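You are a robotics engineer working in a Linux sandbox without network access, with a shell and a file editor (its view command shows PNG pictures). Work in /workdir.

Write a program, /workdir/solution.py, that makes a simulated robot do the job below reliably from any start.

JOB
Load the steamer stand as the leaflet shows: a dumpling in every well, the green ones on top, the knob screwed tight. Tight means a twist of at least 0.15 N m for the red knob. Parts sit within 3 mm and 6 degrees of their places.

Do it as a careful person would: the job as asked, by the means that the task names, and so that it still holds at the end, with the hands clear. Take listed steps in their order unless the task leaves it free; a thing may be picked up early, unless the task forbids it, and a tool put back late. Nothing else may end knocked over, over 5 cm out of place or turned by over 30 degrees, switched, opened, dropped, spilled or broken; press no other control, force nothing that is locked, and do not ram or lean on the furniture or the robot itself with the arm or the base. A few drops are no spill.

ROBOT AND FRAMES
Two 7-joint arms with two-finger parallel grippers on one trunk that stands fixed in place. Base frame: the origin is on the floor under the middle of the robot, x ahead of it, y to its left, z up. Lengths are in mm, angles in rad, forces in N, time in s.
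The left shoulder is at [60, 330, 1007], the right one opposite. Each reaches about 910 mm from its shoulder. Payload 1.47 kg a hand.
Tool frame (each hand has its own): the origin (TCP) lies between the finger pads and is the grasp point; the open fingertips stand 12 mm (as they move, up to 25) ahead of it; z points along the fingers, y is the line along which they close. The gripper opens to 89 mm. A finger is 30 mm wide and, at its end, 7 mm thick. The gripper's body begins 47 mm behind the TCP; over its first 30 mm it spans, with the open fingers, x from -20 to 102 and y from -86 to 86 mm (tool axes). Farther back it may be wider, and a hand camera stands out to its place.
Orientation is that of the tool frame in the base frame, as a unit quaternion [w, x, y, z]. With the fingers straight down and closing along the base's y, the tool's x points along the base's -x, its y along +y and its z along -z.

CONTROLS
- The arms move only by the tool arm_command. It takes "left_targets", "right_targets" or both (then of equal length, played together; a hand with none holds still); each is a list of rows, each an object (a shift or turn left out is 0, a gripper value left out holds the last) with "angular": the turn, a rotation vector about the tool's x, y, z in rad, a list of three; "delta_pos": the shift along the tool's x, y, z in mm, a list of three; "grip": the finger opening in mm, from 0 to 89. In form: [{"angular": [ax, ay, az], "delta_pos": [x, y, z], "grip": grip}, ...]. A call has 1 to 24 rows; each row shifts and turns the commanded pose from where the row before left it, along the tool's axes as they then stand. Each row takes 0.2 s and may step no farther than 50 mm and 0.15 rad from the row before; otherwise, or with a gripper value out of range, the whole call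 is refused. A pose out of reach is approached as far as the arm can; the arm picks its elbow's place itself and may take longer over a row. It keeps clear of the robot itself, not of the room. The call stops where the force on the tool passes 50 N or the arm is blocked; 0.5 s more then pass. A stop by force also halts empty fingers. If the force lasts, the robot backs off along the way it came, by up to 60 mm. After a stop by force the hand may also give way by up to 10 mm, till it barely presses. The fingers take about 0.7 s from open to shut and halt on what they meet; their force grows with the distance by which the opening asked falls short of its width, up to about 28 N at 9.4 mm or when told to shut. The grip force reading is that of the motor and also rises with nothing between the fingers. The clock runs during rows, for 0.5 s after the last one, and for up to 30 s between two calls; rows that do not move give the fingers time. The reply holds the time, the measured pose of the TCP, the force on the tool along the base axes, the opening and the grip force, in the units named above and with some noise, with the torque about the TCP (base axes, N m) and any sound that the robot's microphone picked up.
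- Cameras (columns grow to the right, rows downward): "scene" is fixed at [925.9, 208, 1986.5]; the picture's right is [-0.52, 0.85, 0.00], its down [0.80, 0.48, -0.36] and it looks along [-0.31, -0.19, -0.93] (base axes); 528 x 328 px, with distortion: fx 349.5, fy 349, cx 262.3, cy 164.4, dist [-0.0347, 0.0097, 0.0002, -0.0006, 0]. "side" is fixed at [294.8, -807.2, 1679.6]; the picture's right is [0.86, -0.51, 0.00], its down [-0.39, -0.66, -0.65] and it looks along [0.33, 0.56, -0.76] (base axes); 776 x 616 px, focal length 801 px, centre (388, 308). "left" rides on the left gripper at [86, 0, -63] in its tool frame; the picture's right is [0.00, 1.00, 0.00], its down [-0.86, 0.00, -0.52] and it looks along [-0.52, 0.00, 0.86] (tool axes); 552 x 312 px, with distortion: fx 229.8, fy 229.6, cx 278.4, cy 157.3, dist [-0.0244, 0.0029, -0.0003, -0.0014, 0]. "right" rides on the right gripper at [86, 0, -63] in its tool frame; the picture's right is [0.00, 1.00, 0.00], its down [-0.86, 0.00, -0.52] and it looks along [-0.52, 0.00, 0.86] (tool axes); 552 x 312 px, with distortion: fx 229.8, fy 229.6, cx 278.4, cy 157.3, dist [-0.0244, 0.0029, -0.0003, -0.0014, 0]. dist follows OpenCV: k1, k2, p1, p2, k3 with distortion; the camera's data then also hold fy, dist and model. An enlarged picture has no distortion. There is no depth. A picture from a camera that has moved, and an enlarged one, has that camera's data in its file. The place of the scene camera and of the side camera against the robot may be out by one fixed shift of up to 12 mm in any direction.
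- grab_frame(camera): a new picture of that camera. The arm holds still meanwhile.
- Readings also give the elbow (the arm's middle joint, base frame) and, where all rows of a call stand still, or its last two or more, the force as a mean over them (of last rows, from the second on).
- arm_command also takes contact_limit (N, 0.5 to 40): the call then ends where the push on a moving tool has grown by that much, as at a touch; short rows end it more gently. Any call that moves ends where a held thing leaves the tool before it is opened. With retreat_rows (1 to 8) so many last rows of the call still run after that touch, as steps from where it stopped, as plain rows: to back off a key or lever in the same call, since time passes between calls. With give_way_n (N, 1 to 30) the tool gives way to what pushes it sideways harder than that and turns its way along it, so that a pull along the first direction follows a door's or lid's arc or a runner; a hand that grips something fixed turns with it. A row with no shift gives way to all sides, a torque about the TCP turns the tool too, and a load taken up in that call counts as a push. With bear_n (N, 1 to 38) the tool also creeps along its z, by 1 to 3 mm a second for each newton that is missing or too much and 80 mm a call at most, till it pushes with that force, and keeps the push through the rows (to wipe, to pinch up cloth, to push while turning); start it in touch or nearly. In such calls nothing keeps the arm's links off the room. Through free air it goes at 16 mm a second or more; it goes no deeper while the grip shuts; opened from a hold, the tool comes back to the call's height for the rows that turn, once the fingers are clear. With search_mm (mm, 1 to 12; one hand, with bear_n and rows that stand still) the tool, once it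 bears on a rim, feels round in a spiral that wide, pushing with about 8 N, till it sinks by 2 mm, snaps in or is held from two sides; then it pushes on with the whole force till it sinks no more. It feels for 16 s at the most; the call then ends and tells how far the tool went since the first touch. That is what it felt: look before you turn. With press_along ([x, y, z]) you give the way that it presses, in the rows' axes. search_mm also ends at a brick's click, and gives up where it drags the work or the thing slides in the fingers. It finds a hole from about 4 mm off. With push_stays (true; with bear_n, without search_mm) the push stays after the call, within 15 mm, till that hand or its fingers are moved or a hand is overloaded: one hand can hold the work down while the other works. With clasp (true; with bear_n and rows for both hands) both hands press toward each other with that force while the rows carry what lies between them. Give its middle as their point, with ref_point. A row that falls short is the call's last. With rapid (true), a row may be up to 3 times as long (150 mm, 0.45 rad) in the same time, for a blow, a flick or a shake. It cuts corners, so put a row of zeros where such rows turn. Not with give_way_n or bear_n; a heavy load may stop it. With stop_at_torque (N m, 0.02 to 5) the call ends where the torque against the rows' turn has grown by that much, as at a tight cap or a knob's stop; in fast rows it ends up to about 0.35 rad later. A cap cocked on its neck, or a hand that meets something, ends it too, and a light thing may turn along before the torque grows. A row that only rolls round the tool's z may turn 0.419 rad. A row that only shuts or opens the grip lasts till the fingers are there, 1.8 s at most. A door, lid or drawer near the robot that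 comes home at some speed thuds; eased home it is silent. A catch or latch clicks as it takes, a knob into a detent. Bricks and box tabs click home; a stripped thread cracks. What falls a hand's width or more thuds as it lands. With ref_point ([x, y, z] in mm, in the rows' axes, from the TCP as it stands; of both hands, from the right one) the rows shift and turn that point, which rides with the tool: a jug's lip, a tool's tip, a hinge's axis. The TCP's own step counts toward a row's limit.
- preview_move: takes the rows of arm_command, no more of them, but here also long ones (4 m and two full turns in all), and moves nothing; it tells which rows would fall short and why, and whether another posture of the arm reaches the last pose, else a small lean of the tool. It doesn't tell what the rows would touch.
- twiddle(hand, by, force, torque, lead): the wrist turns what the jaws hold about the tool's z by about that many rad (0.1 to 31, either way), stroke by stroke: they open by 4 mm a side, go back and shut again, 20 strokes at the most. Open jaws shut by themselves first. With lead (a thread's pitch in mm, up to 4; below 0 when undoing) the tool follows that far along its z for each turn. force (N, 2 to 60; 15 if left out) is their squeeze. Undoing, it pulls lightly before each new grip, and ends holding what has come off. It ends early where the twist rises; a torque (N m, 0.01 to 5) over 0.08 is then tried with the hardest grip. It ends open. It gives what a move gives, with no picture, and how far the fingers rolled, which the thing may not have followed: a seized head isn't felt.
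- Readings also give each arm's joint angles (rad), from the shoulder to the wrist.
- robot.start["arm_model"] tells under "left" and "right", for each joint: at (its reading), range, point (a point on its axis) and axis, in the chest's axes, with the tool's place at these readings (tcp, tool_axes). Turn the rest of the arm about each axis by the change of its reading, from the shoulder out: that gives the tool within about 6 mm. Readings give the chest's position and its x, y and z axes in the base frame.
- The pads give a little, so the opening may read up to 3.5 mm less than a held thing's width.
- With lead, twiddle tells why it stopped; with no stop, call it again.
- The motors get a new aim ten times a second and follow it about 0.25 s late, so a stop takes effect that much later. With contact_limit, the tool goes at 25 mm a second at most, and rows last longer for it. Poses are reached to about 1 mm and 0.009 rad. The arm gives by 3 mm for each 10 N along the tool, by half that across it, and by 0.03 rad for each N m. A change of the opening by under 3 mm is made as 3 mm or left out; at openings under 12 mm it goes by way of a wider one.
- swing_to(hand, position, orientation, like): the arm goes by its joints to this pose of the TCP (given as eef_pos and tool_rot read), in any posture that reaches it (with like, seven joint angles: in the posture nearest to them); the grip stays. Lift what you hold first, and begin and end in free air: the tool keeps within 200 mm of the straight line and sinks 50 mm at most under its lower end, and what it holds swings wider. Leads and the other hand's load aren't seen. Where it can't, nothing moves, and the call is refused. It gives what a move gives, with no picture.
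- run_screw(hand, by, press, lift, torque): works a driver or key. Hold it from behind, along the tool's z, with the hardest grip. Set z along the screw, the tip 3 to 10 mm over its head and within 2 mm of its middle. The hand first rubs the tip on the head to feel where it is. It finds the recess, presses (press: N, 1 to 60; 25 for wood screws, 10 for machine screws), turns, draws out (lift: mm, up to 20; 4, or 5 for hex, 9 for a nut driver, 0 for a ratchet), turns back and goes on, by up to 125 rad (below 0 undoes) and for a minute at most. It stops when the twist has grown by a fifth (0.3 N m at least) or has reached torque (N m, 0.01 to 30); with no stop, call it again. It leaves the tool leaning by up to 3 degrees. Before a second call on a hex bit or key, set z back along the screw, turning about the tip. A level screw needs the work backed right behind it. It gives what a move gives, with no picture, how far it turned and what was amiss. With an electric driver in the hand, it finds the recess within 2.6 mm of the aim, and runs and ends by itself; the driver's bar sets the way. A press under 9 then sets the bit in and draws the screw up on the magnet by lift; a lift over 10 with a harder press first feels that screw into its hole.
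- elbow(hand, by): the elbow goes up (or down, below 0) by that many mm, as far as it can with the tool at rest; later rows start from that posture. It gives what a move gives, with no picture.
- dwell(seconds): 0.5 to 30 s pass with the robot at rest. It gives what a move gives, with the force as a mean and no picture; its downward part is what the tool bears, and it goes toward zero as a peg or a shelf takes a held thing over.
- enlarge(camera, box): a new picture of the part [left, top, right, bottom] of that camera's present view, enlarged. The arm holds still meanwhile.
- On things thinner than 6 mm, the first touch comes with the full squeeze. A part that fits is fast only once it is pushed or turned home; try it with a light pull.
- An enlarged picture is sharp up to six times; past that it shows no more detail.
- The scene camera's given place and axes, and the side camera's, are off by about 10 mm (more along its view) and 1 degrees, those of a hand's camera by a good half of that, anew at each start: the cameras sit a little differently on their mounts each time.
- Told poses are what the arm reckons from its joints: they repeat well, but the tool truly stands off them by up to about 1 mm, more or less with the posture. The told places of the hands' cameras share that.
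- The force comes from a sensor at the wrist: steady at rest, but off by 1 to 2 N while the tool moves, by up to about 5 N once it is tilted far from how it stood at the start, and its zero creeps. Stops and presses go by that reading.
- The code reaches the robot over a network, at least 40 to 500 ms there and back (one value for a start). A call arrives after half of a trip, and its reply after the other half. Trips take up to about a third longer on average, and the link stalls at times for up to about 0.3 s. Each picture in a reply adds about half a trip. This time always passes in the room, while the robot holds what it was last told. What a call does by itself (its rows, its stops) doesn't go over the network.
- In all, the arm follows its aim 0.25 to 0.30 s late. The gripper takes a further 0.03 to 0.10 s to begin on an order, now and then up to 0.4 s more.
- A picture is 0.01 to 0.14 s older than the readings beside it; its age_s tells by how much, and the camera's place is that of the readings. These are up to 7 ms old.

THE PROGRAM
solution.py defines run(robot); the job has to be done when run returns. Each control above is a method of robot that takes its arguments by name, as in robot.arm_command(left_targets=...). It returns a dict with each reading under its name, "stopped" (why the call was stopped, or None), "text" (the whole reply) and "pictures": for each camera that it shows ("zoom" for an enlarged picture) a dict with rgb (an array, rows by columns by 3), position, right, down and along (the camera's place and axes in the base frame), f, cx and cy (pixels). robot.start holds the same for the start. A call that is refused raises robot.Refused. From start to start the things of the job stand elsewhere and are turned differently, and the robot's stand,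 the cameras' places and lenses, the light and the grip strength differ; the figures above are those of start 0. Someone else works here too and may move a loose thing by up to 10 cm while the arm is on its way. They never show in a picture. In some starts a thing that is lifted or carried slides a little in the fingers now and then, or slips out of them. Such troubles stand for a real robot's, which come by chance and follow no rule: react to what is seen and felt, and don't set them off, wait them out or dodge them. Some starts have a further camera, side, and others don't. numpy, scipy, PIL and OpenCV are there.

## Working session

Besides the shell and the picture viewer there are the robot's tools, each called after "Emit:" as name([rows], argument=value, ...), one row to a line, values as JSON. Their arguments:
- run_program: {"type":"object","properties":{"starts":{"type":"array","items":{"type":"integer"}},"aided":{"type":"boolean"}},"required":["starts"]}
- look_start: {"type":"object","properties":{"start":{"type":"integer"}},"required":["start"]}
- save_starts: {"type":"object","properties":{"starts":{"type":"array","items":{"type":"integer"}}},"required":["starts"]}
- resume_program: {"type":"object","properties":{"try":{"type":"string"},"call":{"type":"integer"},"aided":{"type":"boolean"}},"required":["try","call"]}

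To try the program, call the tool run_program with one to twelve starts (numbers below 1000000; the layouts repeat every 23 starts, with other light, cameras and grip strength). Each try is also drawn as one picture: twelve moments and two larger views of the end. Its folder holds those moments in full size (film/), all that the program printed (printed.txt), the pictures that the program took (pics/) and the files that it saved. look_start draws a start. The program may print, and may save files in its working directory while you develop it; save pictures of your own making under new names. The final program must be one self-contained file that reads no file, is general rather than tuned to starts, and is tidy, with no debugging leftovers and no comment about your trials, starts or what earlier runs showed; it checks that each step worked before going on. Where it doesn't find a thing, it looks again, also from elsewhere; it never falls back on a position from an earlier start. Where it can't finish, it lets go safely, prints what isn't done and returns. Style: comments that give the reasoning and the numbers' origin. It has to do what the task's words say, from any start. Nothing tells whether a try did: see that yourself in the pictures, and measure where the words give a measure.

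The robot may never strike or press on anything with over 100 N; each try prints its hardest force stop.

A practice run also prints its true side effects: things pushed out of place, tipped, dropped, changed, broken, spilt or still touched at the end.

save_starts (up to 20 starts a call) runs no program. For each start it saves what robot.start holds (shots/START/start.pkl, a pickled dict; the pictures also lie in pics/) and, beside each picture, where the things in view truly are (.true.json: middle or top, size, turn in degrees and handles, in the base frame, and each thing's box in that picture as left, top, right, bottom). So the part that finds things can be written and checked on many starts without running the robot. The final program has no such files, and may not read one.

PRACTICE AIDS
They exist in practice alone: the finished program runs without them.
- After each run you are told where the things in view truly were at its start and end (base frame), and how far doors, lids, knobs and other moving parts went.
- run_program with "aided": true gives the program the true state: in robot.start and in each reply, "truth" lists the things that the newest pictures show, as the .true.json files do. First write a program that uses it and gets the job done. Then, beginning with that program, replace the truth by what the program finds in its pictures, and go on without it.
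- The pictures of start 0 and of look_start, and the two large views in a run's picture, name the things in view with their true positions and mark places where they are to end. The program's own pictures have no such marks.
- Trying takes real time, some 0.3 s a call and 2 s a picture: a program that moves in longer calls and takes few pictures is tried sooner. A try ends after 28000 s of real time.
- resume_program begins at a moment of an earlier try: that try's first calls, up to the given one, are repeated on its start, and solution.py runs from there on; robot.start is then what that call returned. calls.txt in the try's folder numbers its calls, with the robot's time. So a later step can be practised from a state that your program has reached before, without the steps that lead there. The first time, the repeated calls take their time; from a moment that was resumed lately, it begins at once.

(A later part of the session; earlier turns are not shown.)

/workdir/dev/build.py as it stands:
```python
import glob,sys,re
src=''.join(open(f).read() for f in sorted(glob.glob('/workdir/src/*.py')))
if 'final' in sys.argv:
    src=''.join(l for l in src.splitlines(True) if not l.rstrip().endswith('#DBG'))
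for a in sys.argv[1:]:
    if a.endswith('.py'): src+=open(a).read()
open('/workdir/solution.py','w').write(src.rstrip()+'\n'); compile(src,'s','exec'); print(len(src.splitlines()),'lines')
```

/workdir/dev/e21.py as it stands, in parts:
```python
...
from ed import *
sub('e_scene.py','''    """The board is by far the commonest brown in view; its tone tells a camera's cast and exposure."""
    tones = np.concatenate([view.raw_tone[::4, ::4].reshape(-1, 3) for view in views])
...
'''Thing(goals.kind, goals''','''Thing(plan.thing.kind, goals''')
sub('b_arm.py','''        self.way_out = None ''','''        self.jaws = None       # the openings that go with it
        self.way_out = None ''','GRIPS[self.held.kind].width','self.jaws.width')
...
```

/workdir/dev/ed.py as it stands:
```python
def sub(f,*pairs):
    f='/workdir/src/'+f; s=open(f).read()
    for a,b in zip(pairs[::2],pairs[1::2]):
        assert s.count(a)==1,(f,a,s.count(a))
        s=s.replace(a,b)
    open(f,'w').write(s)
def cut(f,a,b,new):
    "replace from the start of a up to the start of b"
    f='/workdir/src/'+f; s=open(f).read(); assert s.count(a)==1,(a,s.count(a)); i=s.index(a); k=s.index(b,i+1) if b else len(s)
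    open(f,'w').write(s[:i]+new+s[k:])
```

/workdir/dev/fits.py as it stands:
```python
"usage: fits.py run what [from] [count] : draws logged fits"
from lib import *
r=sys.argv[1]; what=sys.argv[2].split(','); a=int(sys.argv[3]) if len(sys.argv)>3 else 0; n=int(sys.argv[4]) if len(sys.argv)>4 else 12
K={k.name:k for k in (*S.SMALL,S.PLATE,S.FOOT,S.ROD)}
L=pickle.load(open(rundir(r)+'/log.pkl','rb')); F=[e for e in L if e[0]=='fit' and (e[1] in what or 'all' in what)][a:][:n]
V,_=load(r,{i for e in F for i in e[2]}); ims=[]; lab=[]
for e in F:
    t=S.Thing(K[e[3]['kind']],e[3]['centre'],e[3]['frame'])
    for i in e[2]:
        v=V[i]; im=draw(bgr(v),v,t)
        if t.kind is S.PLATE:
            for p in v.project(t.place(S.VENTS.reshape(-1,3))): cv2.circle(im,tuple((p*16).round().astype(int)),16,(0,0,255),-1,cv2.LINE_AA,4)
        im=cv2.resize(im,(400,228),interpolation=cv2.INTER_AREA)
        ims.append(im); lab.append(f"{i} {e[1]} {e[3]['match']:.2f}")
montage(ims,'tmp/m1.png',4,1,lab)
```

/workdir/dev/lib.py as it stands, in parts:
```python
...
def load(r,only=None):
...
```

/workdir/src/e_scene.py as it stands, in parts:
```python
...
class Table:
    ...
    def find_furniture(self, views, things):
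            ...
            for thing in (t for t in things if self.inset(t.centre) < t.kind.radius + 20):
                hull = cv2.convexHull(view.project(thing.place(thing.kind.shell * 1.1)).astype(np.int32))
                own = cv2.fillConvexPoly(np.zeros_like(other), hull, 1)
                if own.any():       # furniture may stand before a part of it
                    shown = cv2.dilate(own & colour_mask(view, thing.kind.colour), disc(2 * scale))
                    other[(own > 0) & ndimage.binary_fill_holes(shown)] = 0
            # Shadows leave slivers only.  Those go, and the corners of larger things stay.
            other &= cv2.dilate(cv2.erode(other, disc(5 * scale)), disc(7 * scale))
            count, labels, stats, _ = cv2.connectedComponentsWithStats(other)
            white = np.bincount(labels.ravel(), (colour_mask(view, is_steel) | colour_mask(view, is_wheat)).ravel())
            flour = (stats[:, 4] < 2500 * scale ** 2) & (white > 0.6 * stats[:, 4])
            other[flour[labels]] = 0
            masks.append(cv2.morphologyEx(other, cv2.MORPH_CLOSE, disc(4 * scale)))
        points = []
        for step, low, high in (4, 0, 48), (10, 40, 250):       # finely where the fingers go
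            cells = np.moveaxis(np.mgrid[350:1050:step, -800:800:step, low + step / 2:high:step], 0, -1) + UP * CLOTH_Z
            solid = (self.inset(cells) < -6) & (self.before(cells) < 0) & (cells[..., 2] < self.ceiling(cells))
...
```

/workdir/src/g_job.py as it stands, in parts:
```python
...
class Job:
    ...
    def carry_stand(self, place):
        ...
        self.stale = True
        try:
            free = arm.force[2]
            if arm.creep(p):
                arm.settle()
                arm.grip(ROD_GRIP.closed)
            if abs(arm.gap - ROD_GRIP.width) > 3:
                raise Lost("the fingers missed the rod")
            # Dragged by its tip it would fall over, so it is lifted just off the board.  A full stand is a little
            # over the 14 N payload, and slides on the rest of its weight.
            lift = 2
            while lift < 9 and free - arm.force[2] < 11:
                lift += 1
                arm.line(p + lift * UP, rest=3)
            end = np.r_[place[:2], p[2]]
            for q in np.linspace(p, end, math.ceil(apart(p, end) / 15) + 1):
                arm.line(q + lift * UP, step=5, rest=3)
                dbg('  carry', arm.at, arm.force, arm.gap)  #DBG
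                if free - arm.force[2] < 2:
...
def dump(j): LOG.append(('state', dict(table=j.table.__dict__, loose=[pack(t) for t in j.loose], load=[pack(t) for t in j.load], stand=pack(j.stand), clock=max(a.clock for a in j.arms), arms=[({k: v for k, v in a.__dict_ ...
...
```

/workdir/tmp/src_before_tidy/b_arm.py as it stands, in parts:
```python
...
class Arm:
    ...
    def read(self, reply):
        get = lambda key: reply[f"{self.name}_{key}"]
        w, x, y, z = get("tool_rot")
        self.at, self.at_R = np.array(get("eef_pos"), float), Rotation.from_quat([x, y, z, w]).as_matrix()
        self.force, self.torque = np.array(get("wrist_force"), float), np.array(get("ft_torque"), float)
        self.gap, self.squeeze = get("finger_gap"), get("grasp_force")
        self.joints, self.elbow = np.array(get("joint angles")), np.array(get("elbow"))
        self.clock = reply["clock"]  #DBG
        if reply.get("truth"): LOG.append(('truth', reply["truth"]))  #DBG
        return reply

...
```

```bash
cd /workdir && grep -n "torque\|\.elbow" src/*.py | cut -c1-140; python3 - <<'E'
import sys; sys.path.insert(0,'dev')
from ed import *
sub('b_arm.py','''        self.force, self.torque = np.array(get("wrist_force"), float), np.array(get("ft_torque"), float)
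''','''        self.force, self.joints = np.array(get("wrist_force"), float), np.array(get("joint angles"))
''','''        self.joints, self.elbow = np.array(get("joint angles")), np.array(get("elbow"))
''','')
sub('e_scene.py','count, labels, stats, _ = cv2.connectedComponentsWithStats(other)','_, labels, stats, _ = cv2.connectedComponentsWithStats(other)')
E
python3 dev/build.py; cat dev/resume.py; python3 dev/resume.py 036_start21 1640; head -20 runs/040_start21/dbg.txt | cut -c1-160; python3 - <<'E'
import pickle,numpy as np
d=pickle.load(open('/workdir/tmp/state.pkl','rb')); print(d['stand']['centre'],[t['kind'] for t in d['load']],[(t['kind'],t['centre'].round()) for t in d['loose']])
E
```

```text
src/b_arm.py:58:        self.force, self.torque = np.array(get("wrist_force"), float), np.array(get("ft_torque"), float)
src/b_arm.py:60:        self.joints, self.elbow = np.array(get("joint angles")), np.array(get("elbow"))
src/b_arm.py:188:            self.read(self.robot.elbow(hand=self.name, by=150))
src/g_job.py:708:            reply = arm.read(self.robot.twiddle(hand=arm.name, by=25, force=15, torque=TWIST, lead=1.25))
src/g_job.py:714:            if "rose to the torque asked for" in str(reply["stopped"]):
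2229 lines
"usage: resume.py run clock : writes tmp/state.pkl for the last state at or before that clock, and tells the call"
from lib import *
r=sys.argv[1]; st=[s for s in states(r) if s['clock']<=float(sys.argv[2])][-1]
pickle.dump(st,open('tmp/state.pkl','wb'))
print(len(st['load']),st['clock'],[l for l in open(rundir(r)+'/calls.txt') if abs(float(l.split()[1])-st['clock'])<3])
19 1577.4 ['894 1574.5 s arm_command\n', '895 1575.8 s arm_command\n', '896 1577.4 s arm_command\n', '897 1578.8 s arm_command\n', '898 1580.1 s arm_command\n']
  rim [0.64 1.46 0.09] 0.81 <[ 0.74  0.4  -0.41] 0 179.0>
  rod [-0.65 -0.72  0.  ] 0.84 [679.09  40.68 932.  ]
   settle [-0.19  0.92  0.18] [-0.29 -0.28  0.28] 
   settle [ 0.41 -0.48  0.88] [ 0.01  0.62 -0.42] [ 0.21 -0.38 -0.72] 
  carry [679.2  40.9 951.1] [-0.8  0.7 -4.2] 7.2
  carry [676.7  53.1 951.4] [ 0.6 -2.7 -5.6] 7.2
  carry [674.   67.8 951.2] [ 0.7 -2.5 -6. ] 7.2
  carry [671.7  82.  951.2] [ 0.3 -2.3 -5.3] 7.2
  carry [669.6  96.2 951.2] [-0.4 -2.4 -5.5] 7.2
  carry [667.5 110.8 951.2] [ 0.  -1.2 -5.7] 7.2
  carry [664.4 124.4 951.3] [ 0.4 -2.1 -5.8] 7.2
  carry [662.3 139.7 951.1] [ 0.3 -1.1 -5.8] 7.2
  carry [659.5 152.6 951.4] [ 0.  -2.  -5.7] 7.2
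  carry [657.9 167.  951.2] [ 1.4 -1.7 -5.8] 7.2
survey [658.21 167.26 775.  ] 20 [('wheat', [0.5]), ('green', []), ('short', []), ('long ', []), ('knob', [1.0]), ('plate', [])]
  rim [0.26 0.94 0.06] 0.7 <[ 0.38  1.11 -0.44] 0 179.0>
  rod [-0.9  -0.96 -0.  ] 0.83 [657.48 167.15 932.  ]
   settle [-2.48 -0.25  0.68] [ 0.12 -0.15 -0.12] 
   settle [ 0.52 -0.25  0.38] 
  carry [657.9 167.2 951.4] [ 0.6  0.5 -4.4] 7.2
[679.18677188  40.030108   775.        ] ['short spacer', 'plate', 'wheat dumpling', 'wheat dumpling', 'wheat dumpling', 'wheat dumpling', 'long spacer', 'plate', 'wheat dumpling', 'wheat dumpling', 'wheat dumpling', 'wheat dumpling', 'long spacer', 'plate', 'green dumpling', 'green dumpling', 'green dumpling', 'green dumpling', 'short spacer'] [('wheat dumpling', array([ 640., -247.,  788.])), ('knob', array([570., -55., 784.]))]
```

```bash
cd /workdir && python3 - <<'E'
import pickle,numpy as np
d=pickle.load(open('/workdir/tmp/state.pkl','rb')); d['shift']=np.array([-22.,128,0]); pickle.dump(d,open('/workdir/tmp/state.pkl','wb'))
E
```

```text
(no output)
```

Emit:
resume_program(try="036_start21", call=896, aided=true)

```text
start 21: the program ran to its end; ended at 2272 s after 343 calls; force stops 0; side effects: none; picture: runs/042_start21/film.png
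truly, at the start (base frame, mm): steamer stand middle [678.0, 40.0, 853.0], turned -90.0 degrees; short spacer middle [555.0, 59.0, 780.0], turned -133.0 degrees; steamer plate middle [643.0, 582.0, 777.0], turned 166.0 degrees; wheat dumpling middle [577.0, -211.0, 783.0], turned -140.0 degrees; wheat dumpling middle [659.0, -291.0, 783.0], turned 71.0 degrees; wheat dumpling middle [557.0, 141.0, 783.0], turned 149.0 degrees; wheat dumpling middle [792.0, -164.0, 779.0], turned -71.0 degrees; long spacer middle [663.0, -50.0, 788.0], turned 26.0 degrees; steamer plate middle [616.0, 352.0, 777.0], turned -70.0 degrees; wheat dumpling middle [721.0, -66.0, 783.0], turned 50.0 degrees; wheat dumpling middle [555.0, -55.0, 783.0], turned -121.0 degrees; wheat dumpling middle [571.0, -479.0, 774.0], turned 102.0 degrees; wheat dumpling middle [725.0, -178.0, 783.0], turned 178.0 degrees; long spacer middle [596.0, -108.0, 788.0], turned -119.0 degrees; steamer plate middle [700.0, 204.0, 777.0], turned -50.0 degrees; spinach dumpling middle [549.0, -284.0, 783.0], turned -64.0 degrees
truly, at the end (base frame, mm): steamer stand middle [677.0, 38.0, 853.0], turned -90.0 degrees; steamer plate middle [678.0, 38.0, 903.0], turned 179.0 degrees; steamer plate middle [678.0, 38.0, 857.0], turned -90.0 degrees; wheat dumpling middle [708.0, 7.0, 821.0], turned 73.0 degrees; wheat dumpling middle [709.0, 8.0, 867.0], turned -101.0 degrees; steamer plate middle [677.0, 38.0, 811.0], turned -90.0 degrees; spinach dumpling middle [707.0, 8.0, 913.0], turned -69.0 degrees; spinach dumpling middle [649.0, 70.0, 913.0], turned -99.0 degrees; spinach dumpling middle [709.0, 68.0, 913.0], turned -61.0 degrees; spinach dumpling middle [648.0, 10.0, 913.0], turned 115.0 degrees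; short spacer middle [678.0, 38.0, 914.0], turned -50.0 degrees; red knob middle [677.0, 38.0, 941.0], turned 155.0 degrees; round rolling board middle [710.0, -620.0, 777.0], turned -70.0 degrees; rolling pin middle [750.0, -832.0, 778.0], turned -4.0 degrees; steamer leaflet middle [925.0, -482.0, 893.0], turned -90.0 degrees
Step 20: the knob does not go over the rod.
The stand is loaded and its knob is tight.
real 1092
```

```bash
cd /workdir && grep -v "settle\|!! " runs/042_start21/dbg.txt | cut -c1-210; grep -n "!!!" runs/042_start21/dbg.txt; python3 dev/fits.py 042_start21 rim,rod,held,seated 4 16
```

```text
  rim [0.63 1.03 0.07] 0.76 <[ 0.73 -0.03 -0.43] 0 179.0>
  rod [-0.74 -0.35 -0.  ] 0.85 [678.99  40.62 932.  ]
  carry [678.7  40.8 951.4] [ -1.1   1.1 -12. ] 7.2
  carry [675.7  55.6 952.6] [  0.1   0.6 -15.3] 7.2
  carry [673.4  69.  957.3] [  0.1   0.7 -15.4] 7.2
  carry [670.9  83.5 956.4] [  0.4   0.9 -15.4] 7.2
  carry [668.3  98.  957.3] [  0.1   0.8 -15.6] 7.2
  carry [665.9 112.2 957.1] [  0.    0.6 -15.3] 7.2
  carry [663.7 126.7 957.4] [  0.2   0.6 -15.1] 7.2
  carry [661.  140.3 957.4] [ -0.1   0.6 -15.5] 7.2
  carry [658.6 154.5 957. ] [  0.1   0.8 -15.3] 7.2
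  carry [656.4 169.  956.8] [  0.2   0.5 -15.5] 7.2
survey [656.6 169.  775. ] 20 [('wheat', [0.46, 0.33]), ('green', []), ('short', []), ('long ', []), ('knob', [1.0]), ('plate', [])]
  rim [0.16 0.64 0.08] 0.79 <[ 0.67  0.55 -0.42] 0 179.0>
  rod [-0.82 -0.85 -0.01] 0.86 [655.85 168.7  931.99]
  carry [656.1 168.8 951.1] [ -0.1   0.2 -13.3] 7.2
  carry [657.8 154.3 951.3] [  0.    0.9 -13.2] 7.2
  carry [660.8 140.  951.5] [ -0.5   1.6 -11.2] 7.2
  carry [663.4 125.4 951.5] [ -0.5   0.7 -11.9] 7.2
  carry [665.7 111.4 951.7] [ -1.    1.8 -11.5] 7.2
  carry [667.8  96.6 951.7] [ -0.7   0.8 -11.4] 7.2
  carry [670.8  82.5 951.6] [ -0.9   2.4 -11.5] 7.2
  carry [673.   67.5 951.7] [ -1.6   0.5 -11. ] 7.2
  carry [675.5  53.3 951.8] [ -0.9   1.6 -11.1] 7.2
  carry [678.3  38.2 951.9] [ -1.3   0.  -11.4] 7.2
survey [679.1   38.84 775.  ] 20 [('wheat', [0.57]), ('green', []), ('short', []), ('long ', []), ('knob', [1.0]), ('plate', [])]
  inspect knob [570.24 -56.   784.  ] tilt 0 0 match 0.99 0.89 <[ 0.24  0.   -1.  ] 0 -65.0>
20 knob left [570. -56. 784.] tilt 0 pitch 0 [ 0.   0.  24.7] ('final', np.float64(943.0), 2) mark -2.8 clock 1818.3
  hover [0.06 0.02 0.02] 0.96 <[ 0.29  0.02 -0.98] 0 -65.0>
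  grip 31.6 27.9 err [ 0.51  0.48 -0.29]
  rim [ 0.42 -0.16  0.07] 0.75 <[ 1.43  0.59 -0.43] 0 179.0>
  rod [-1.01 -0.55  0.01] 0.97 [678.42  38.05 932.01]
  held [ 0.28 -0.06 25.32] moved [ 0.62 -0.06 -0.56] turn [ 0.32  0.44 -0.  ] 0.96 31.6 <[1.24 0.21 0.01] 2 -50.0>
  enter [0. 0.] False [ 0.31 -0.13 -2.65] [ 0.1  0.8 -0.4] [0.  0.1]
  enter [1.5 0. ] False [ 0.91 -0.03  2.65] [-0.3  1.1  0.1] [-0.2  0.6]
  enter [0.75 1.3 ] False [1.01 1.57 2.95] [-0.2  0.8  0.3] [-0.2 -0.1]
  enter [-0.75  1.3 ] False [-0.49  0.47 -2.35] [ 0.3 -0.8  0.4] [ 0.5 -1.7]
  enter [-1.5  0. ] False [-1.49  0.07 -2.25] [1.  0.5 0.3] [ 0.8 -0.2]
  enter [-0.72 -0.19] False [-0.79  0.17 -2.15] [0.4 0.6 0. ] [ 0.5 -0.3]
  enter [ 0.75 -1.3 ] False [ 0.41 -0.43 -2.15] [-0.8  1.5  0. ] [-0.7  0.9]
  enter [ 0.26 -0.67] False [ 0.61 -0.53 -1.95] [-0.4  1.4 -0.1] [-0.5  0.8]
  enter [2.3  1.93] False [2.41 1.97 3.45] [0.  0.9 0.6] [0.1 0.1]
  enter [0.52 2.95] False [0.41 3.07 3.45] [0.  1.  0.1] [-0.1  0. ]
  enter [-1.5  2.6] False [-1.49  2.77  3.45] [0.1 0.8 0.8] [ 0.1 -0.1]
  enter [-2.82  1.03] False [-2.89  0.77  3.65] [0.  0.8 0.3] [ 0.2 -0.1]
  enter [-2.82 -1.03] False [-2.69 -1.13  3.65] [-0.2  1.   0.9] [-0.3  0.1]
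  enter [-1.5 -2.6] False [-1.79 -2.63  3.65] [0.  1.1 0.3] [-0.1  0.3]
  enter [ 0.52 -2.95] False [ 0.51 -3.03  3.65] [0.5 0.5 0.7] [ 0.5 -0.7]
  enter [ 0.99 -3.61] False [ 1.21 -3.53  3.45] [-0.2  0.6  0.4] [-0.3 -0.1]
  rim [-0.43 -0.28  0.09] 0.89 <[-0.1  -0.32 -0.41] 0 179.0>
  rod [-0.34  0.11  0.  ] 0.82 [677.56  37.79 932.  ]
  held [-0.47 -0.12 28.83] moved [-0.76 -0.06  3.51] turn [ 0.01 -3.33 -0.02] 0.96 30.8 <[-0.14 -0.21 -0.7 ] 5 179.0>
  enter [0. 0.] True [-0.05  0.08 -5.38] [0.5 0.6 0. ] [ 0.2 -0.2]
  down [-0.05  0.08  4.98] [0.5 0.6 0. ]
  twiddle None [-0.43 -0.39 -3.68] 46.0 ['clock: 2159.0', 'fingers rolled: 16.581', 'strokes: 6']
  twiddle None [-0.73  1.01 -6.88] 46.0 ['clock: 2225.6', 'fingers rolled: 15.708', 'strokes: 6']
  twiddle the twist at the wrist rose to the torque asked for [ 0.07  0.11 -5.28] 46.0 ['clock: 2263.3', 'fingers rolled: 5.411', 'strokes: 4', 'stopped: the twist at the wrist rose to the torque asked for']
  seated [ 0.08 -0.24  0.29] 0.86 tilt 0.0 yaw 43.7 <[ 0.51  0.05 -0.71] 0 155.0>
104:!!! Step 20: the knob does not go over the rod.
```

View /workdir/tmp/m1.png

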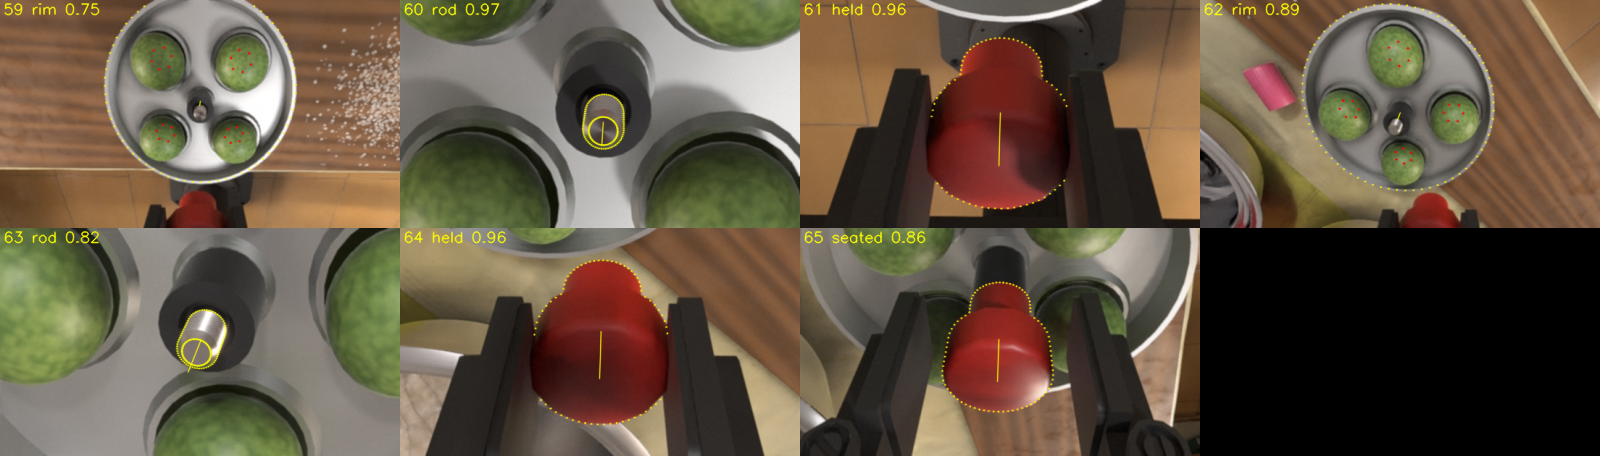

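```bash
cd /workdir && python3 - <<'E'
import sys; sys.path.insert(0,'dev')
from ed import *
sub('g_job.py','''            # Dragged by its tip it would fall over, so it is lifted just off the board.  A full stand is a little
            # over the 14 N payload, and slides on the rest of its weight.
''','''            # Dragged by its tip it would fall over, so it is lifted just off the board, or till the hand bears
            # 11 N: a full stand weighs about as much as the 14 N payload.
''')
E
python3 dev/build.py final && python3 -m py_compile solution.py && grep -c -i -E "dbg|pickle|truth" solution.py; cp solution.py tmp/final_v1.py; md5sum solution.py
```

```text
2162 lines
0
ade051434afd7919914b65e0addab54e  solution.py
```

Emit:
run_program(starts=[175,176,177,178,179,180,181,182,183,184])

```text
start 175: the program ran to its end; ended at 1370 s after 843 calls; force stops 0; side effects: none; picture: runs/043_start175/film.png
truly, at the start (base frame, mm): steamer stand middle [628.0, -10.0, 853.0], turned -90.0 degrees; short spacer middle [518.0, -120.0, 780.0], turned -90.0 degrees; steamer plate middle [729.0, 506.0, 777.0], turned 76.0 degrees; wheat dumpling middle [512.0, -180.0, 783.0], turned -70.0 degrees; wheat dumpling middle [609.0, -341.0, 783.0], turned 71.0 degrees; wheat dumpling middle [615.0, -191.0, 783.0], turned -76.0 degrees; wheat dumpling middle [676.0, -268.0, 783.0], turned 137.0 degrees; long spacer middle [608.0, -120.0, 788.0], turned -90.0 degrees; steamer plate middle [566.0, 302.0, 777.0], turned -70.0 degrees; wheat dumpling middle [618.0, -430.0, 783.0], turned 107.0 degrees; wheat dumpling middle [523.0, -42.0, 783.0], turned -21.0 degrees; wheat dumpling middle [679.0, -337.0, 783.0], turned -145.0 degrees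; wheat dumpling middle [743.0, -255.0, 779.0], turned 2.0 degrees; long spacer middle [543.0, -262.0, 788.0], turned 68.0 degrees; steamer plate middle [650.0, 154.0, 777.0], turned -50.0 degrees; spinach dumpling middle [536.0, -336.0, 783.0], turned -81.0 degrees
truly, at the end (base frame, mm): steamer stand middle [629.0, -9.0, 853.0], turned -96.0 degrees; short spacer middle [629.0, -9.0, 792.0], turned -96.0 degrees; steamer plate middle [629.0, -9.0, 903.0], turned -7.0 degrees; wheat dumpling middle [656.0, -42.0, 821.0], turned -51.0 degrees; wheat dumpling middle [602.0, 25.0, 867.0], turned 101.0 degrees; wheat dumpling middle [656.0, -42.0, 867.0], turned -62.0 degrees; wheat dumpling middle [601.0, 26.0, 821.0], turned 167.0 degrees; long spacer middle [629.0, -9.0, 830.0], turned 87.0 degrees; steamer plate middle [629.0, -9.0, 857.0], turned -96.0 degrees; wheat dumpling middle [663.0, 19.0, 867.0], turned 141.0 degrees; wheat dumpling middle [662.0, 19.0, 821.0], turned -7.0 degrees; wheat dumpling middle [596.0, -35.0, 821.0], turned -131.0 degrees; wheat dumpling middle [595.0, -36.0, 867.0], turned -19.0 degrees; long spacer middle [628.0, -8.0, 876.0], turned 72.0 degrees; steamer plate middle [629.0, -8.0, 811.0], turned -96.0 degrees; spinach dumpling middle [663.0, 18.0, 913.0], turned -52.0 degrees
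Step 2: the fingers met something on the way to the plate.
The stand is loaded and its knob is tight.

start 176: the program ran to its end; ended at 1658 s after 811 calls; force stops 0; side effects: none; picture: runs/043_start176/film.png
truly, at the start (base frame, mm): steamer stand middle [628.0, -60.0, 853.0], turned -90.0 degrees; short spacer middle [543.0, -200.0, 780.0], turned -49.0 degrees; steamer plate middle [689.0, 474.0, 777.0], turned 81.0 degrees; wheat dumpling middle [726.0, -320.0, 783.0], turned 46.0 degrees; wheat dumpling middle [609.0, -391.0, 783.0], turned 71.0 degrees; wheat dumpling middle [537.0, -251.0, 783.0], turned 104.0 degrees; wheat dumpling middle [698.0, -386.0, 783.0], turned -99.0 degrees; long spacer middle [499.0, 83.0, 788.0], turned -37.0 degrees; steamer plate middle [566.0, 252.0, 777.0], turned -70.0 degrees; wheat dumpling middle [518.0, -531.0, 779.0], turned 102.0 degrees; wheat dumpling middle [540.0, -320.0, 783.0], turned -154.0 degrees; wheat dumpling middle [514.0, -93.0, 783.0], turned 7.0 degrees; wheat dumpling middle [636.0, -234.0, 783.0], turned 13.0 degrees; long spacer middle [653.0, -170.0, 788.0], turned -90.0 degrees; steamer plate middle [650.0, 104.0, 777.0], turned -50.0 degrees; spinach dumpling middle [536.0, -386.0, 783.0], turned -81.0 degrees
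truly, at the end (base frame, mm): steamer stand middle [627.0, -60.0, 853.0], turned -91.0 degrees; short spacer middle [628.0, -59.0, 792.0], turned -52.0 degrees; steamer plate middle [627.0, -60.0, 903.0], turned -1.0 degrees; wheat dumpling middle [598.0, -28.0, 867.0], turned 84.0 degrees; wheat dumpling middle [596.0, -88.0, 821.0], turned 155.0 degrees; wheat dumpling middle [657.0, -90.0, 821.0], turned 157.0 degrees; wheat dumpling middle [659.0, -29.0, 867.0], turned -66.0 degrees; long spacer middle [627.0, -60.0, 876.0], turned -54.0 degrees; steamer plate middle [627.0, -59.0, 857.0], turned -91.0 degrees; wheat dumpling middle [596.0, -89.0, 867.0], turned 118.0 degrees; wheat dumpling middle [598.0, -28.0, 821.0], turned -130.0 degrees; wheat dumpling middle [658.0, -90.0, 867.0], turned -18.0 degrees; wheat dumpling middle [658.0, -29.0, 821.0], turned 13.0 degrees; long spacer middle [627.0, -59.0, 830.0], turned -68.0 degrees; steamer plate middle [627.0, -59.0, 811.0], turned -91.0 degrees; spinach dumpling middle [598.0, -29.0, 913.0], turned -42.0 degrees
Step 3: a wheat dumpling is not where it was.
The stand is loaded and its knob is tight.

start 177: the program ran to its end; ended at 1395 s after 732 calls; force stops 0; side effects: none; picture: runs/043_start177/film.png
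truly, at the start (base frame, mm): steamer stand middle [628.0, -10.0, 853.0], turned -90.0 degrees; short spacer middle [717.0, -76.0, 780.0], turned 83.0 degrees; steamer plate middle [643.0, 515.0, 777.0], turned -96.0 degrees; wheat dumpling middle [537.0, -261.0, 783.0], turned 96.0 degrees; wheat dumpling middle [744.0, -464.0, 778.0], turned -170.0 degrees; wheat dumpling middle [744.0, -257.0, 778.0], turned 97.0 degrees; wheat dumpling middle [597.0, -272.0, 783.0], turned 39.0 degrees; long spacer middle [517.0, -63.0, 788.0], turned -17.0 degrees; steamer plate middle [566.0, 302.0, 777.0], turned -70.0 degrees; wheat dumpling middle [663.0, -207.0, 783.0], turned 151.0 degrees; wheat dumpling middle [628.0, -113.0, 783.0], turned 95.0 degrees; wheat dumpling middle [679.0, -337.0, 783.0], turned -145.0 degrees; wheat dumpling middle [533.0, -170.0, 783.0], turned -85.0 degrees; long spacer middle [730.0, -38.0, 788.0], turned 146.0 degrees; steamer plate middle [650.0, 154.0, 777.0], turned -50.0 degrees; spinach dumpling middle [520.0, -352.0, 783.0], turned -157.0 degrees
truly, at the end (base frame, mm): steamer stand middle [628.0, -8.0, 853.0], turned -92.0 degrees; short spacer middle [628.0, -8.0, 792.0], turned 92.0 degrees; steamer plate middle [628.0, -9.0, 903.0], turned 178.0 degrees; wheat dumpling middle [658.0, 21.0, 867.0], turned 113.0 degrees; wheat dumpling middle [596.0, -36.0, 867.0], turned -120.0 degrees; wheat dumpling middle [597.0, 23.0, 867.0], turned 63.0 degrees; wheat dumpling middle [596.0, -36.0, 821.0], turned 26.0 degrees; long spacer middle [628.0, -7.0, 830.0], turned -5.0 degrees; steamer plate middle [627.0, -8.0, 857.0], turned -92.0 degrees; wheat dumpling middle [598.0, 25.0, 821.0], turned 169.0 degrees; wheat dumpling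 middle [659.0, 21.0, 821.0], turned 38.0 degrees; wheat dumpling middle [657.0, -39.0, 867.0], turned -127.0 degrees; wheat dumpling middle [656.0, -39.0, 821.0], turned -77.0 degrees; long spacer middle [628.0, -8.0, 876.0], turned 139.0 degrees; steamer plate middle [627.0, -8.0, 811.0], turned -92.0 degrees; spinach dumpling middle [599.0, 23.0, 913.0], turned -124.0 degrees
The stand is loaded and its knob is tight.

start 178: the program ran to its end; ended at 1290 s after 781 calls; force stops 0; side effects: none; picture: runs/043_start178/film.png
truly, at the start (base frame, mm): steamer stand middle [628.0, -10.0, 853.0], turned -90.0 degrees; short spacer middle [502.0, 121.0, 780.0], turned -7.0 degrees; steamer plate middle [596.0, 511.0, 777.0], turned 146.0 degrees; wheat dumpling middle [672.0, -182.0, 783.0], turned 93.0 degrees; wheat dumpling middle [636.0, -466.0, 783.0], turned -177.0 degrees; wheat dumpling middle [537.0, -201.0, 783.0], turned 104.0 degrees; wheat dumpling middle [676.0, -268.0, 783.0], turned 137.0 degrees; long spacer middle [580.0, -143.0, 788.0], turned 27.0 degrees; steamer plate middle [566.0, 302.0, 777.0], turned -70.0 degrees; wheat dumpling middle [597.0, -336.0, 783.0], turned -93.0 degrees; wheat dumpling middle [540.0, -270.0, 783.0], turned -154.0 degrees; wheat dumpling middle [679.0, -337.0, 783.0], turned -145.0 degrees; wheat dumpling middle [609.0, -196.0, 783.0], turned -101.0 degrees; long spacer middle [653.0, -120.0, 788.0], turned -90.0 degrees; steamer plate middle [650.0, 154.0, 777.0], turned -50.0 degrees; spinach dumpling middle [536.0, -336.0, 783.0], turned -81.0 degrees
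truly, at the end (base frame, mm): steamer stand middle [630.0, -12.0, 853.0], turned -92.0 degrees; short spacer middle [629.0, -12.0, 914.0], turned -36.0 degrees; steamer plate middle [630.0, -12.0, 903.0], turned 87.0 degrees; wheat dumpling middle [663.0, 17.0, 821.0], turned 109.0 degrees; wheat dumpling middle [599.0, -41.0, 867.0], turned -143.0 degrees; wheat dumpling middle [601.0, 18.0, 821.0], turned 107.0 degrees; wheat dumpling middle [599.0, -41.0, 821.0], turned 140.0 degrees; long spacer middle [630.0, -12.0, 876.0], turned 50.0 degrees; steamer plate middle [630.0, -12.0, 857.0], turned -93.0 degrees; wheat dumpling middle [601.0, 19.0, 867.0], turned -60.0 degrees; wheat dumpling middle [662.0, 17.0, 867.0], turned -116.0 degrees; wheat dumpling middle [659.0, -43.0, 867.0], turned -98.0 degrees; wheat dumpling middle [660.0, -44.0, 821.0], turned -62.0 degrees; long spacer middle [629.0, -13.0, 830.0], turned 111.0 degrees; steamer plate middle [630.0, -13.0, 811.0], turned -2.0 degrees; spinach dumpling middle [602.0, 20.0, 913.0], turned -44.0 degrees
Step 11: a wheat dumpling is not where it was.
The stand is loaded and its knob is tight.

start 179: the program ran to its end; ended at 2054 s after 1237 calls; force stops 0; side effects: none; picture: runs/043_start179/film.png
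truly, at the start (base frame, mm): steamer stand middle [622.0, 47.0, 853.0], turned -90.0 degrees; short spacer middle [627.0, -47.0, 780.0], turned 164.0 degrees; steamer plate middle [594.0, 546.0, 777.0], turned -179.0 degrees; wheat dumpling middle [780.0, -14.0, 774.0], turned -24.0 degrees; wheat dumpling middle [737.0, -183.0, 778.0], turned -8.0 degrees; wheat dumpling middle [531.0, -144.0, 783.0], turned 104.0 degrees; wheat dumpling middle [670.0, -211.0, 783.0], turned 137.0 degrees; long spacer middle [594.0, -339.0, 788.0], turned 99.0 degrees; steamer plate middle [559.0, 359.0, 777.0], turned -70.0 degrees; wheat dumpling middle [597.0, -395.0, 783.0], turned -62.0 degrees; wheat dumpling middle [534.0, -213.0, 783.0], turned -154.0 degrees; wheat dumpling middle [673.0, -280.0, 783.0], turned -145.0 degrees; wheat dumpling middle [639.0, -120.0, 783.0], turned 156.0 degrees; long spacer middle [594.0, -269.0, 788.0], turned 155.0 degrees; steamer plate middle [643.0, 211.0, 777.0], turned -50.0 degrees; spinach dumpling middle [528.0, -426.0, 778.0], turned -96.0 degrees
truly, at the end (base frame, mm): steamer stand middle [621.0, 47.0, 853.0], turned -93.0 degrees; short spacer middle [622.0, 47.0, 792.0], turned 171.0 degrees; steamer plate middle [622.0, 47.0, 903.0], turned 87.0 degrees; wheat dumpling middle [590.0, 19.0, 867.0], turned -6.0 degrees; wheat dumpling middle [592.0, 80.0, 867.0], turned 18.0 degrees; wheat dumpling middle [652.0, 75.0, 821.0], turned 106.0 degrees; wheat dumpling middle [590.0, 18.0, 821.0], turned 174.0 degrees; long spacer middle [621.0, 48.0, 830.0], turned 124.0 degrees; steamer plate middle [621.0, 47.0, 857.0], turned -93.0 degrees; wheat dumpling middle [653.0, 76.0, 867.0], turned -32.0 degrees; wheat dumpling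 middle [593.0, 77.0, 821.0], turned -137.0 degrees; wheat dumpling middle [650.0, 16.0, 867.0], turned -113.0 degrees; wheat dumpling middle [649.0, 15.0, 821.0], turned 163.0 degrees; long spacer middle [621.0, 47.0, 876.0], turned -175.0 degrees; steamer plate middle [621.0, 46.0, 811.0], turned -93.0 degrees; spinach dumpling middle [593.0, 78.0, 913.0], turned 141.0 degrees
Step 7: the fingers missed the long spacer.
Step 10: a part slipped out of the fingers.
Step 14: a part slipped out of the fingers.
Step 18: a part slipped out of the fingers.
Step 18: a part slipped out of the fingers.
The stand is loaded and its knob is tight.

start 180: the program ran to its end; ended at 1437 s after 818 calls; force stops 0; side effects: none; picture: runs/043_start180/film.png
truly, at the start (base frame, mm): steamer stand middle [628.0, -10.0, 853.0], turned -90.0 degrees; short spacer middle [719.0, -360.0, 780.0], turned -5.0 degrees; steamer plate middle [692.0, 509.0, 777.0], turned 175.0 degrees; wheat dumpling middle [677.0, -188.0, 783.0], turned -51.0 degrees; wheat dumpling middle [515.0, -266.0, 783.0], turned -35.0 degrees; wheat dumpling middle [523.0, -188.0, 783.0], turned 31.0 degrees; wheat dumpling middle [599.0, -332.0, 783.0], turned -67.0 degrees; long spacer middle [523.0, -72.0, 788.0], turned 155.0 degrees; steamer plate middle [566.0, 302.0, 777.0], turned -70.0 degrees; wheat dumpling middle [655.0, -483.0, 778.0], turned 95.0 degrees; wheat dumpling middle [608.0, -415.0, 783.0], turned 168.0 degrees; wheat dumpling middle [745.0, -413.0, 778.0], turned 9.0 degrees; wheat dumpling middle [609.0, -196.0, 783.0], turned -101.0 degrees; long spacer middle [523.0, 1.0, 788.0], turned -30.0 degrees; steamer plate middle [650.0, 154.0, 777.0],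 turned -50.0 degrees; spinach dumpling middle [536.0, -336.0, 783.0], turned -81.0 degrees
truly, at the end (base frame, mm): steamer stand middle [628.0, -10.0, 853.0], turned -90.0 degrees; short spacer middle [628.0, -10.0, 914.0], turned 17.0 degrees; steamer plate middle [628.0, -11.0, 903.0], turned 90.0 degrees; wheat dumpling middle [659.0, 21.0, 821.0], turned -39.0 degrees; wheat dumpling middle [597.0, -40.0, 821.0], turned -15.0 degrees; wheat dumpling middle [598.0, 20.0, 821.0], turned 42.0 degrees; wheat dumpling middle [659.0, 20.0, 867.0], turned 33.0 degrees; long spacer middle [628.0, -11.0, 876.0], turned 158.0 degrees; steamer plate middle [628.0, -10.0, 857.0], turned -90.0 degrees; wheat dumpling middle [597.0, -40.0, 867.0], turned 95.0 degrees; wheat dumpling middle [658.0, -40.0, 867.0], turned -152.0 degrees; wheat dumpling middle [598.0, 20.0, 867.0], turned 48.0 degrees; wheat dumpling middle [657.0, -40.0, 821.0], turned -92.0 degrees; long spacer middle [627.0, -11.0, 830.0], turned -24.0 degrees; steamer plate middle [627.0, -10.0, 811.0], turned -90.0 degrees; spinach dumpling middle [659.0, 19.0, 913.0], turned -54.0 degrees
The stand is loaded and its knob is tight.

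start 181: the program ran to its end; ended at 1416 s after 720 calls; force stops 0; side effects: none; picture: runs/043_start181/film.png
truly, at the start (base frame, mm): steamer stand middle [578.0, 90.0, 853.0], turned -90.0 degrees; short spacer middle [479.0, 33.0, 780.0], turned -136.0 degrees; steamer plate middle [652.0, 599.0, 777.0], turned -172.0 degrees; wheat dumpling middle [630.0, -101.0, 783.0], turned 73.0 degrees; wheat dumpling middle [456.0, -367.0, 783.0], turned -70.0 degrees; wheat dumpling middle [456.0, 106.0, 783.0], turned 79.0 degrees; wheat dumpling middle [626.0, -168.0, 783.0], turned 137.0 degrees; long spacer middle [578.0, -44.0, 788.0], turned -67.0 degrees; steamer plate middle [516.0, 402.0, 777.0], turned -70.0 degrees; wheat dumpling middle [582.0, -249.0, 783.0], turned -164.0 degrees; wheat dumpling middle [486.0, -208.0, 783.0], turned 113.0 degrees; wheat dumpling middle [652.0, -251.0, 783.0], turned 25.0 degrees; wheat dumpling middle [449.0, 210.0, 783.0], turned 81.0 degrees; long spacer middle [471.0, 161.0, 788.0], turned 158.0 degrees; steamer plate middle [600.0, 254.0, 777.0], turned -50.0 degrees; spinach dumpling middle [466.0, -285.0, 783.0], turned 121.0 degrees
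truly, at the end (base frame, mm): steamer stand middle [578.0, 90.0, 853.0], turned -91.0 degrees; short spacer middle [578.0, 90.0, 792.0], turned -128.0 degrees; steamer plate middle [577.0, 90.0, 903.0], turned -180.0 degrees; wheat dumpling middle [547.0, 61.0, 821.0], turned 156.0 degrees; wheat dumpling middle [549.0, 121.0, 867.0], turned -92.0 degrees; wheat dumpling middle [607.0, 60.0, 821.0], turned 72.0 degrees; wheat dumpling middle [549.0, 121.0, 821.0], turned 160.0 degrees; long spacer middle [578.0, 90.0, 876.0], turned -62.0 degrees; steamer plate middle [577.0, 90.0, 857.0], turned -91.0 degrees; wheat dumpling middle [546.0, 61.0, 867.0], turned -146.0 degrees; wheat dumpling middle [607.0, 59.0, 867.0], turned 152.0 degrees; wheat dumpling middle [610.0, 120.0, 867.0], turned 69.0 degrees; wheat dumpling middle [609.0, 119.0, 821.0], turned 69.0 degrees; long spacer middle [578.0, 90.0, 830.0], turned 122.0 degrees; steamer plate middle [578.0, 90.0, 811.0], turned -1.0 degrees; spinach dumpling middle [607.0, 121.0, 913.0], turned -145.0 degrees
The stand is loaded and its knob is tight.

start 182: the program ran to its end; ended at 2135 s after 1057 calls; force stops 0; side effects: none; picture: runs/043_start182/film.png
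truly, at the start (base frame, mm): steamer stand middle [678.0, 40.0, 853.0], turned -90.0 degrees; short spacer middle [555.0, 59.0, 780.0], turned -133.0 degrees; steamer plate middle [643.0, 582.0, 777.0], turned 166.0 degrees; wheat dumpling middle [577.0, -211.0, 783.0], turned -140.0 degrees; wheat dumpling middle [659.0, -291.0, 783.0], turned 71.0 degrees; wheat dumpling middle [557.0, 141.0, 783.0], turned 149.0 degrees; wheat dumpling middle [792.0, -164.0, 779.0], turned -71.0 degrees; long spacer middle [663.0, -50.0, 788.0], turned 26.0 degrees; steamer plate middle [616.0, 352.0, 777.0], turned -70.0 degrees; wheat dumpling middle [721.0, -66.0, 783.0], turned 50.0 degrees; wheat dumpling middle [555.0, -55.0, 783.0], turned -121.0 degrees; wheat dumpling middle [571.0, -479.0, 774.0], turned 102.0 degrees; wheat dumpling middle [725.0, -178.0, 783.0], turned 178.0 degrees; long spacer middle [596.0, -108.0, 788.0], turned -119.0 degrees; steamer plate middle [700.0, 204.0, 777.0], turned -50.0 degrees; spinach dumpling middle [549.0, -284.0, 783.0], turned -64.0 degrees
truly, at the end (base frame, mm): steamer stand middle [680.0, 38.0, 853.0], turned -91.0 degrees; short spacer middle [681.0, 38.0, 914.0], turned 20.0 degrees; steamer plate middle [680.0, 39.0, 903.0], turned 179.0 degrees; wheat dumpling middle [651.0, 71.0, 821.0], turned -136.0 degrees; wheat dumpling middle [710.0, 9.0, 867.0], turned 85.0 degrees; wheat dumpling middle [712.0, 68.0, 867.0], turned 129.0 degrees; wheat dumpling middle [650.0, 9.0, 867.0], turned -51.0 degrees; long spacer middle [680.0, 38.0, 830.0], turned -9.0 degrees; steamer plate middle [680.0, 38.0, 857.0], turned -91.0 degrees; wheat dumpling middle [710.0, 7.0, 821.0], turned 68.0 degrees; wheat dumpling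 middle [712.0, 68.0, 821.0], turned -138.0 degrees; wheat dumpling middle [650.0, 70.0, 867.0], turned -64.0 degrees; wheat dumpling middle [649.0, 10.0, 821.0], turned -158.0 degrees; long spacer middle [681.0, 38.0, 876.0], turned -93.0 degrees; steamer plate middle [680.0, 39.0, 811.0], turned -91.0 degrees; spinach dumpling middle [709.0, 8.0, 913.0], turned -60.0 degrees
Step 1: a part slipped out of the fingers.
Step 5: the fingers missed the wheat dumpling.
The stand is loaded and its knob is tight.

start 183: the program ran to its end; ended at 1630 s after 1034 calls; force stops 0; side effects: bottle/cap was pushed out of place; picture: runs/043_start183/film.png
truly, at the start (base frame, mm): steamer stand middle [624.0, -8.0, 853.0], turned -90.0 degrees; short spacer middle [550.0, -120.0, 780.0], turned 68.0 degrees; steamer plate middle [642.0, 534.0, 777.0], turned 156.0 degrees; wheat dumpling middle [676.0, -199.0, 783.0], turned 73.0 degrees; wheat dumpling middle [605.0, -339.0, 783.0], turned 71.0 degrees; wheat dumpling middle [499.0, -185.0, 783.0], turned -66.0 degrees; wheat dumpling middle [672.0, -266.0, 783.0], turned 137.0 degrees; long spacer middle [497.0, 103.0, 788.0], turned 57.0 degrees; steamer plate middle [561.0, 304.0, 777.0], turned -70.0 degrees; wheat dumpling middle [595.0, -401.0, 783.0], turned 9.0 degrees; wheat dumpling middle [506.0, -269.0, 783.0], turned 179.0 degrees; wheat dumpling middle [675.0, -335.0, 783.0], turned -145.0 degrees; wheat dumpling middle [709.0, -419.0, 783.0], turned -91.0 degrees; long spacer middle [491.0, -35.0, 788.0], turned 113.0 degrees; steamer plate middle [645.0, 156.0, 777.0], turned -50.0 degrees; spinach dumpling middle [565.0, -275.0, 783.0], turned 158.0 degrees
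truly, at the end (base frame, mm): steamer stand middle [623.0, -10.0, 853.0], turned -95.0 degrees; short spacer middle [624.0, -10.0, 914.0], turned 105.0 degrees; steamer plate middle [624.0, -10.0, 903.0], turned 88.0 degrees; wheat dumpling middle [657.0, 17.0, 821.0], turned 69.0 degrees; wheat dumpling middle [592.0, -40.0, 867.0], turned 101.0 degrees; wheat dumpling middle [650.0, -43.0, 821.0], turned -62.0 degrees; wheat dumpling middle [596.0, 24.0, 821.0], turned 172.0 degrees; long spacer middle [623.0, -9.0, 876.0], turned 48.0 degrees; steamer plate middle [623.0, -10.0, 857.0], turned -92.0 degrees; wheat dumpling middle [652.0, -42.0, 867.0], turned 36.0 degrees; wheat dumpling middle [591.0, -36.0, 821.0], turned -161.0 degrees; wheat dumpling middle [655.0, 20.0, 867.0], turned -130.0 degrees; wheat dumpling middle [594.0, 20.0, 867.0], turned -57.0 degrees; long spacer middle [623.0, -9.0, 830.0], turned 121.0 degrees; steamer plate middle [624.0, -10.0, 811.0], turned 84.0 degrees; spinach dumpling middle [592.0, -39.0, 913.0], turned 49.0 degrees
Step 14: a part slipped out of the fingers.
Step 15: a part slipped out of the fingers.
Step 17: a part slipped out of the fingers.
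Step 18: a green dumpling is not where it was.
The stand is loaded and its knob is tight.

start 184: the program ran to its end; ended at 2055 s after 1052 calls; force stops 0; side effects: none; picture: runs/043_start184/film.png
truly, at the start (base frame, mm): steamer stand middle [578.0, 40.0, 853.0], turned -90.0 degrees; short spacer middle [521.0, -64.0, 780.0], turned 129.0 degrees; steamer plate middle [631.0, 582.0, 777.0], turned -67.0 degrees; wheat dumpling middle [630.0, -151.0, 783.0], turned 73.0 degrees; wheat dumpling middle [559.0, -291.0, 783.0], turned 71.0 degrees; wheat dumpling middle [487.0, -151.0, 783.0], turned 104.0 degrees; wheat dumpling middle [655.0, -218.0, 783.0], turned 77.0 degrees; long spacer middle [444.0, -7.0, 788.0], turned 24.0 degrees; steamer plate middle [516.0, 352.0, 777.0], turned -70.0 degrees; wheat dumpling middle [557.0, -358.0, 783.0], turned 71.0 degrees; wheat dumpling middle [622.0, -377.0, 783.0], turned 96.0 degrees; wheat dumpling middle [663.0, -315.0, 783.0], turned -125.0 degrees; wheat dumpling middle [559.0, -146.0, 783.0], turned -101.0 degrees; long spacer middle [603.0, -70.0, 788.0], turned -90.0 degrees; steamer plate middle [600.0, 204.0, 777.0], turned -50.0 degrees; spinach dumpling middle [693.0, -405.0, 779.0], turned 142.0 degrees
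truly, at the end (base frame, mm): steamer stand middle [578.0, 38.0, 853.0], turned -91.0 degrees; short spacer middle [578.0, 38.0, 792.0], turned 141.0 degrees; steamer plate middle [578.0, 38.0, 903.0], turned -90.0 degrees; wheat dumpling middle [609.0, 68.0, 821.0], turned -13.0 degrees; wheat dumpling middle [548.0, 9.0, 821.0], turned -175.0 degrees; wheat dumpling middle [549.0, 9.0, 867.0], turned 145.0 degrees; wheat dumpling middle [549.0, 69.0, 867.0], turned 102.0 degrees; long spacer middle [578.0, 39.0, 876.0], turned 21.0 degrees; steamer plate middle [578.0, 39.0, 857.0], turned -90.0 degrees; wheat dumpling middle [608.0, 7.0, 867.0], turned 124.0 degrees; wheat dumpling middle [610.0, 68.0, 867.0], turned 130.0 degrees; wheat dumpling middle [549.0, 69.0, 821.0], turned -101.0 degrees; wheat dumpling middle [608.0, 7.0, 821.0], turned -79.0 degrees; long spacer middle [577.0, 38.0, 830.0], turned -83.0 degrees; steamer plate middle [578.0, 38.0, 811.0], turned -91.0 degrees; spinach dumpling middle [548.0, 69.0, 913.0], turned -21.0 degrees
Step 5: the wheat dumpling is not in the fingers as it should be.
Step 16: a part slipped out of the fingers.
Step 17: a part slipped out of the fingers.
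The stand is loaded and its knob is tight.
```

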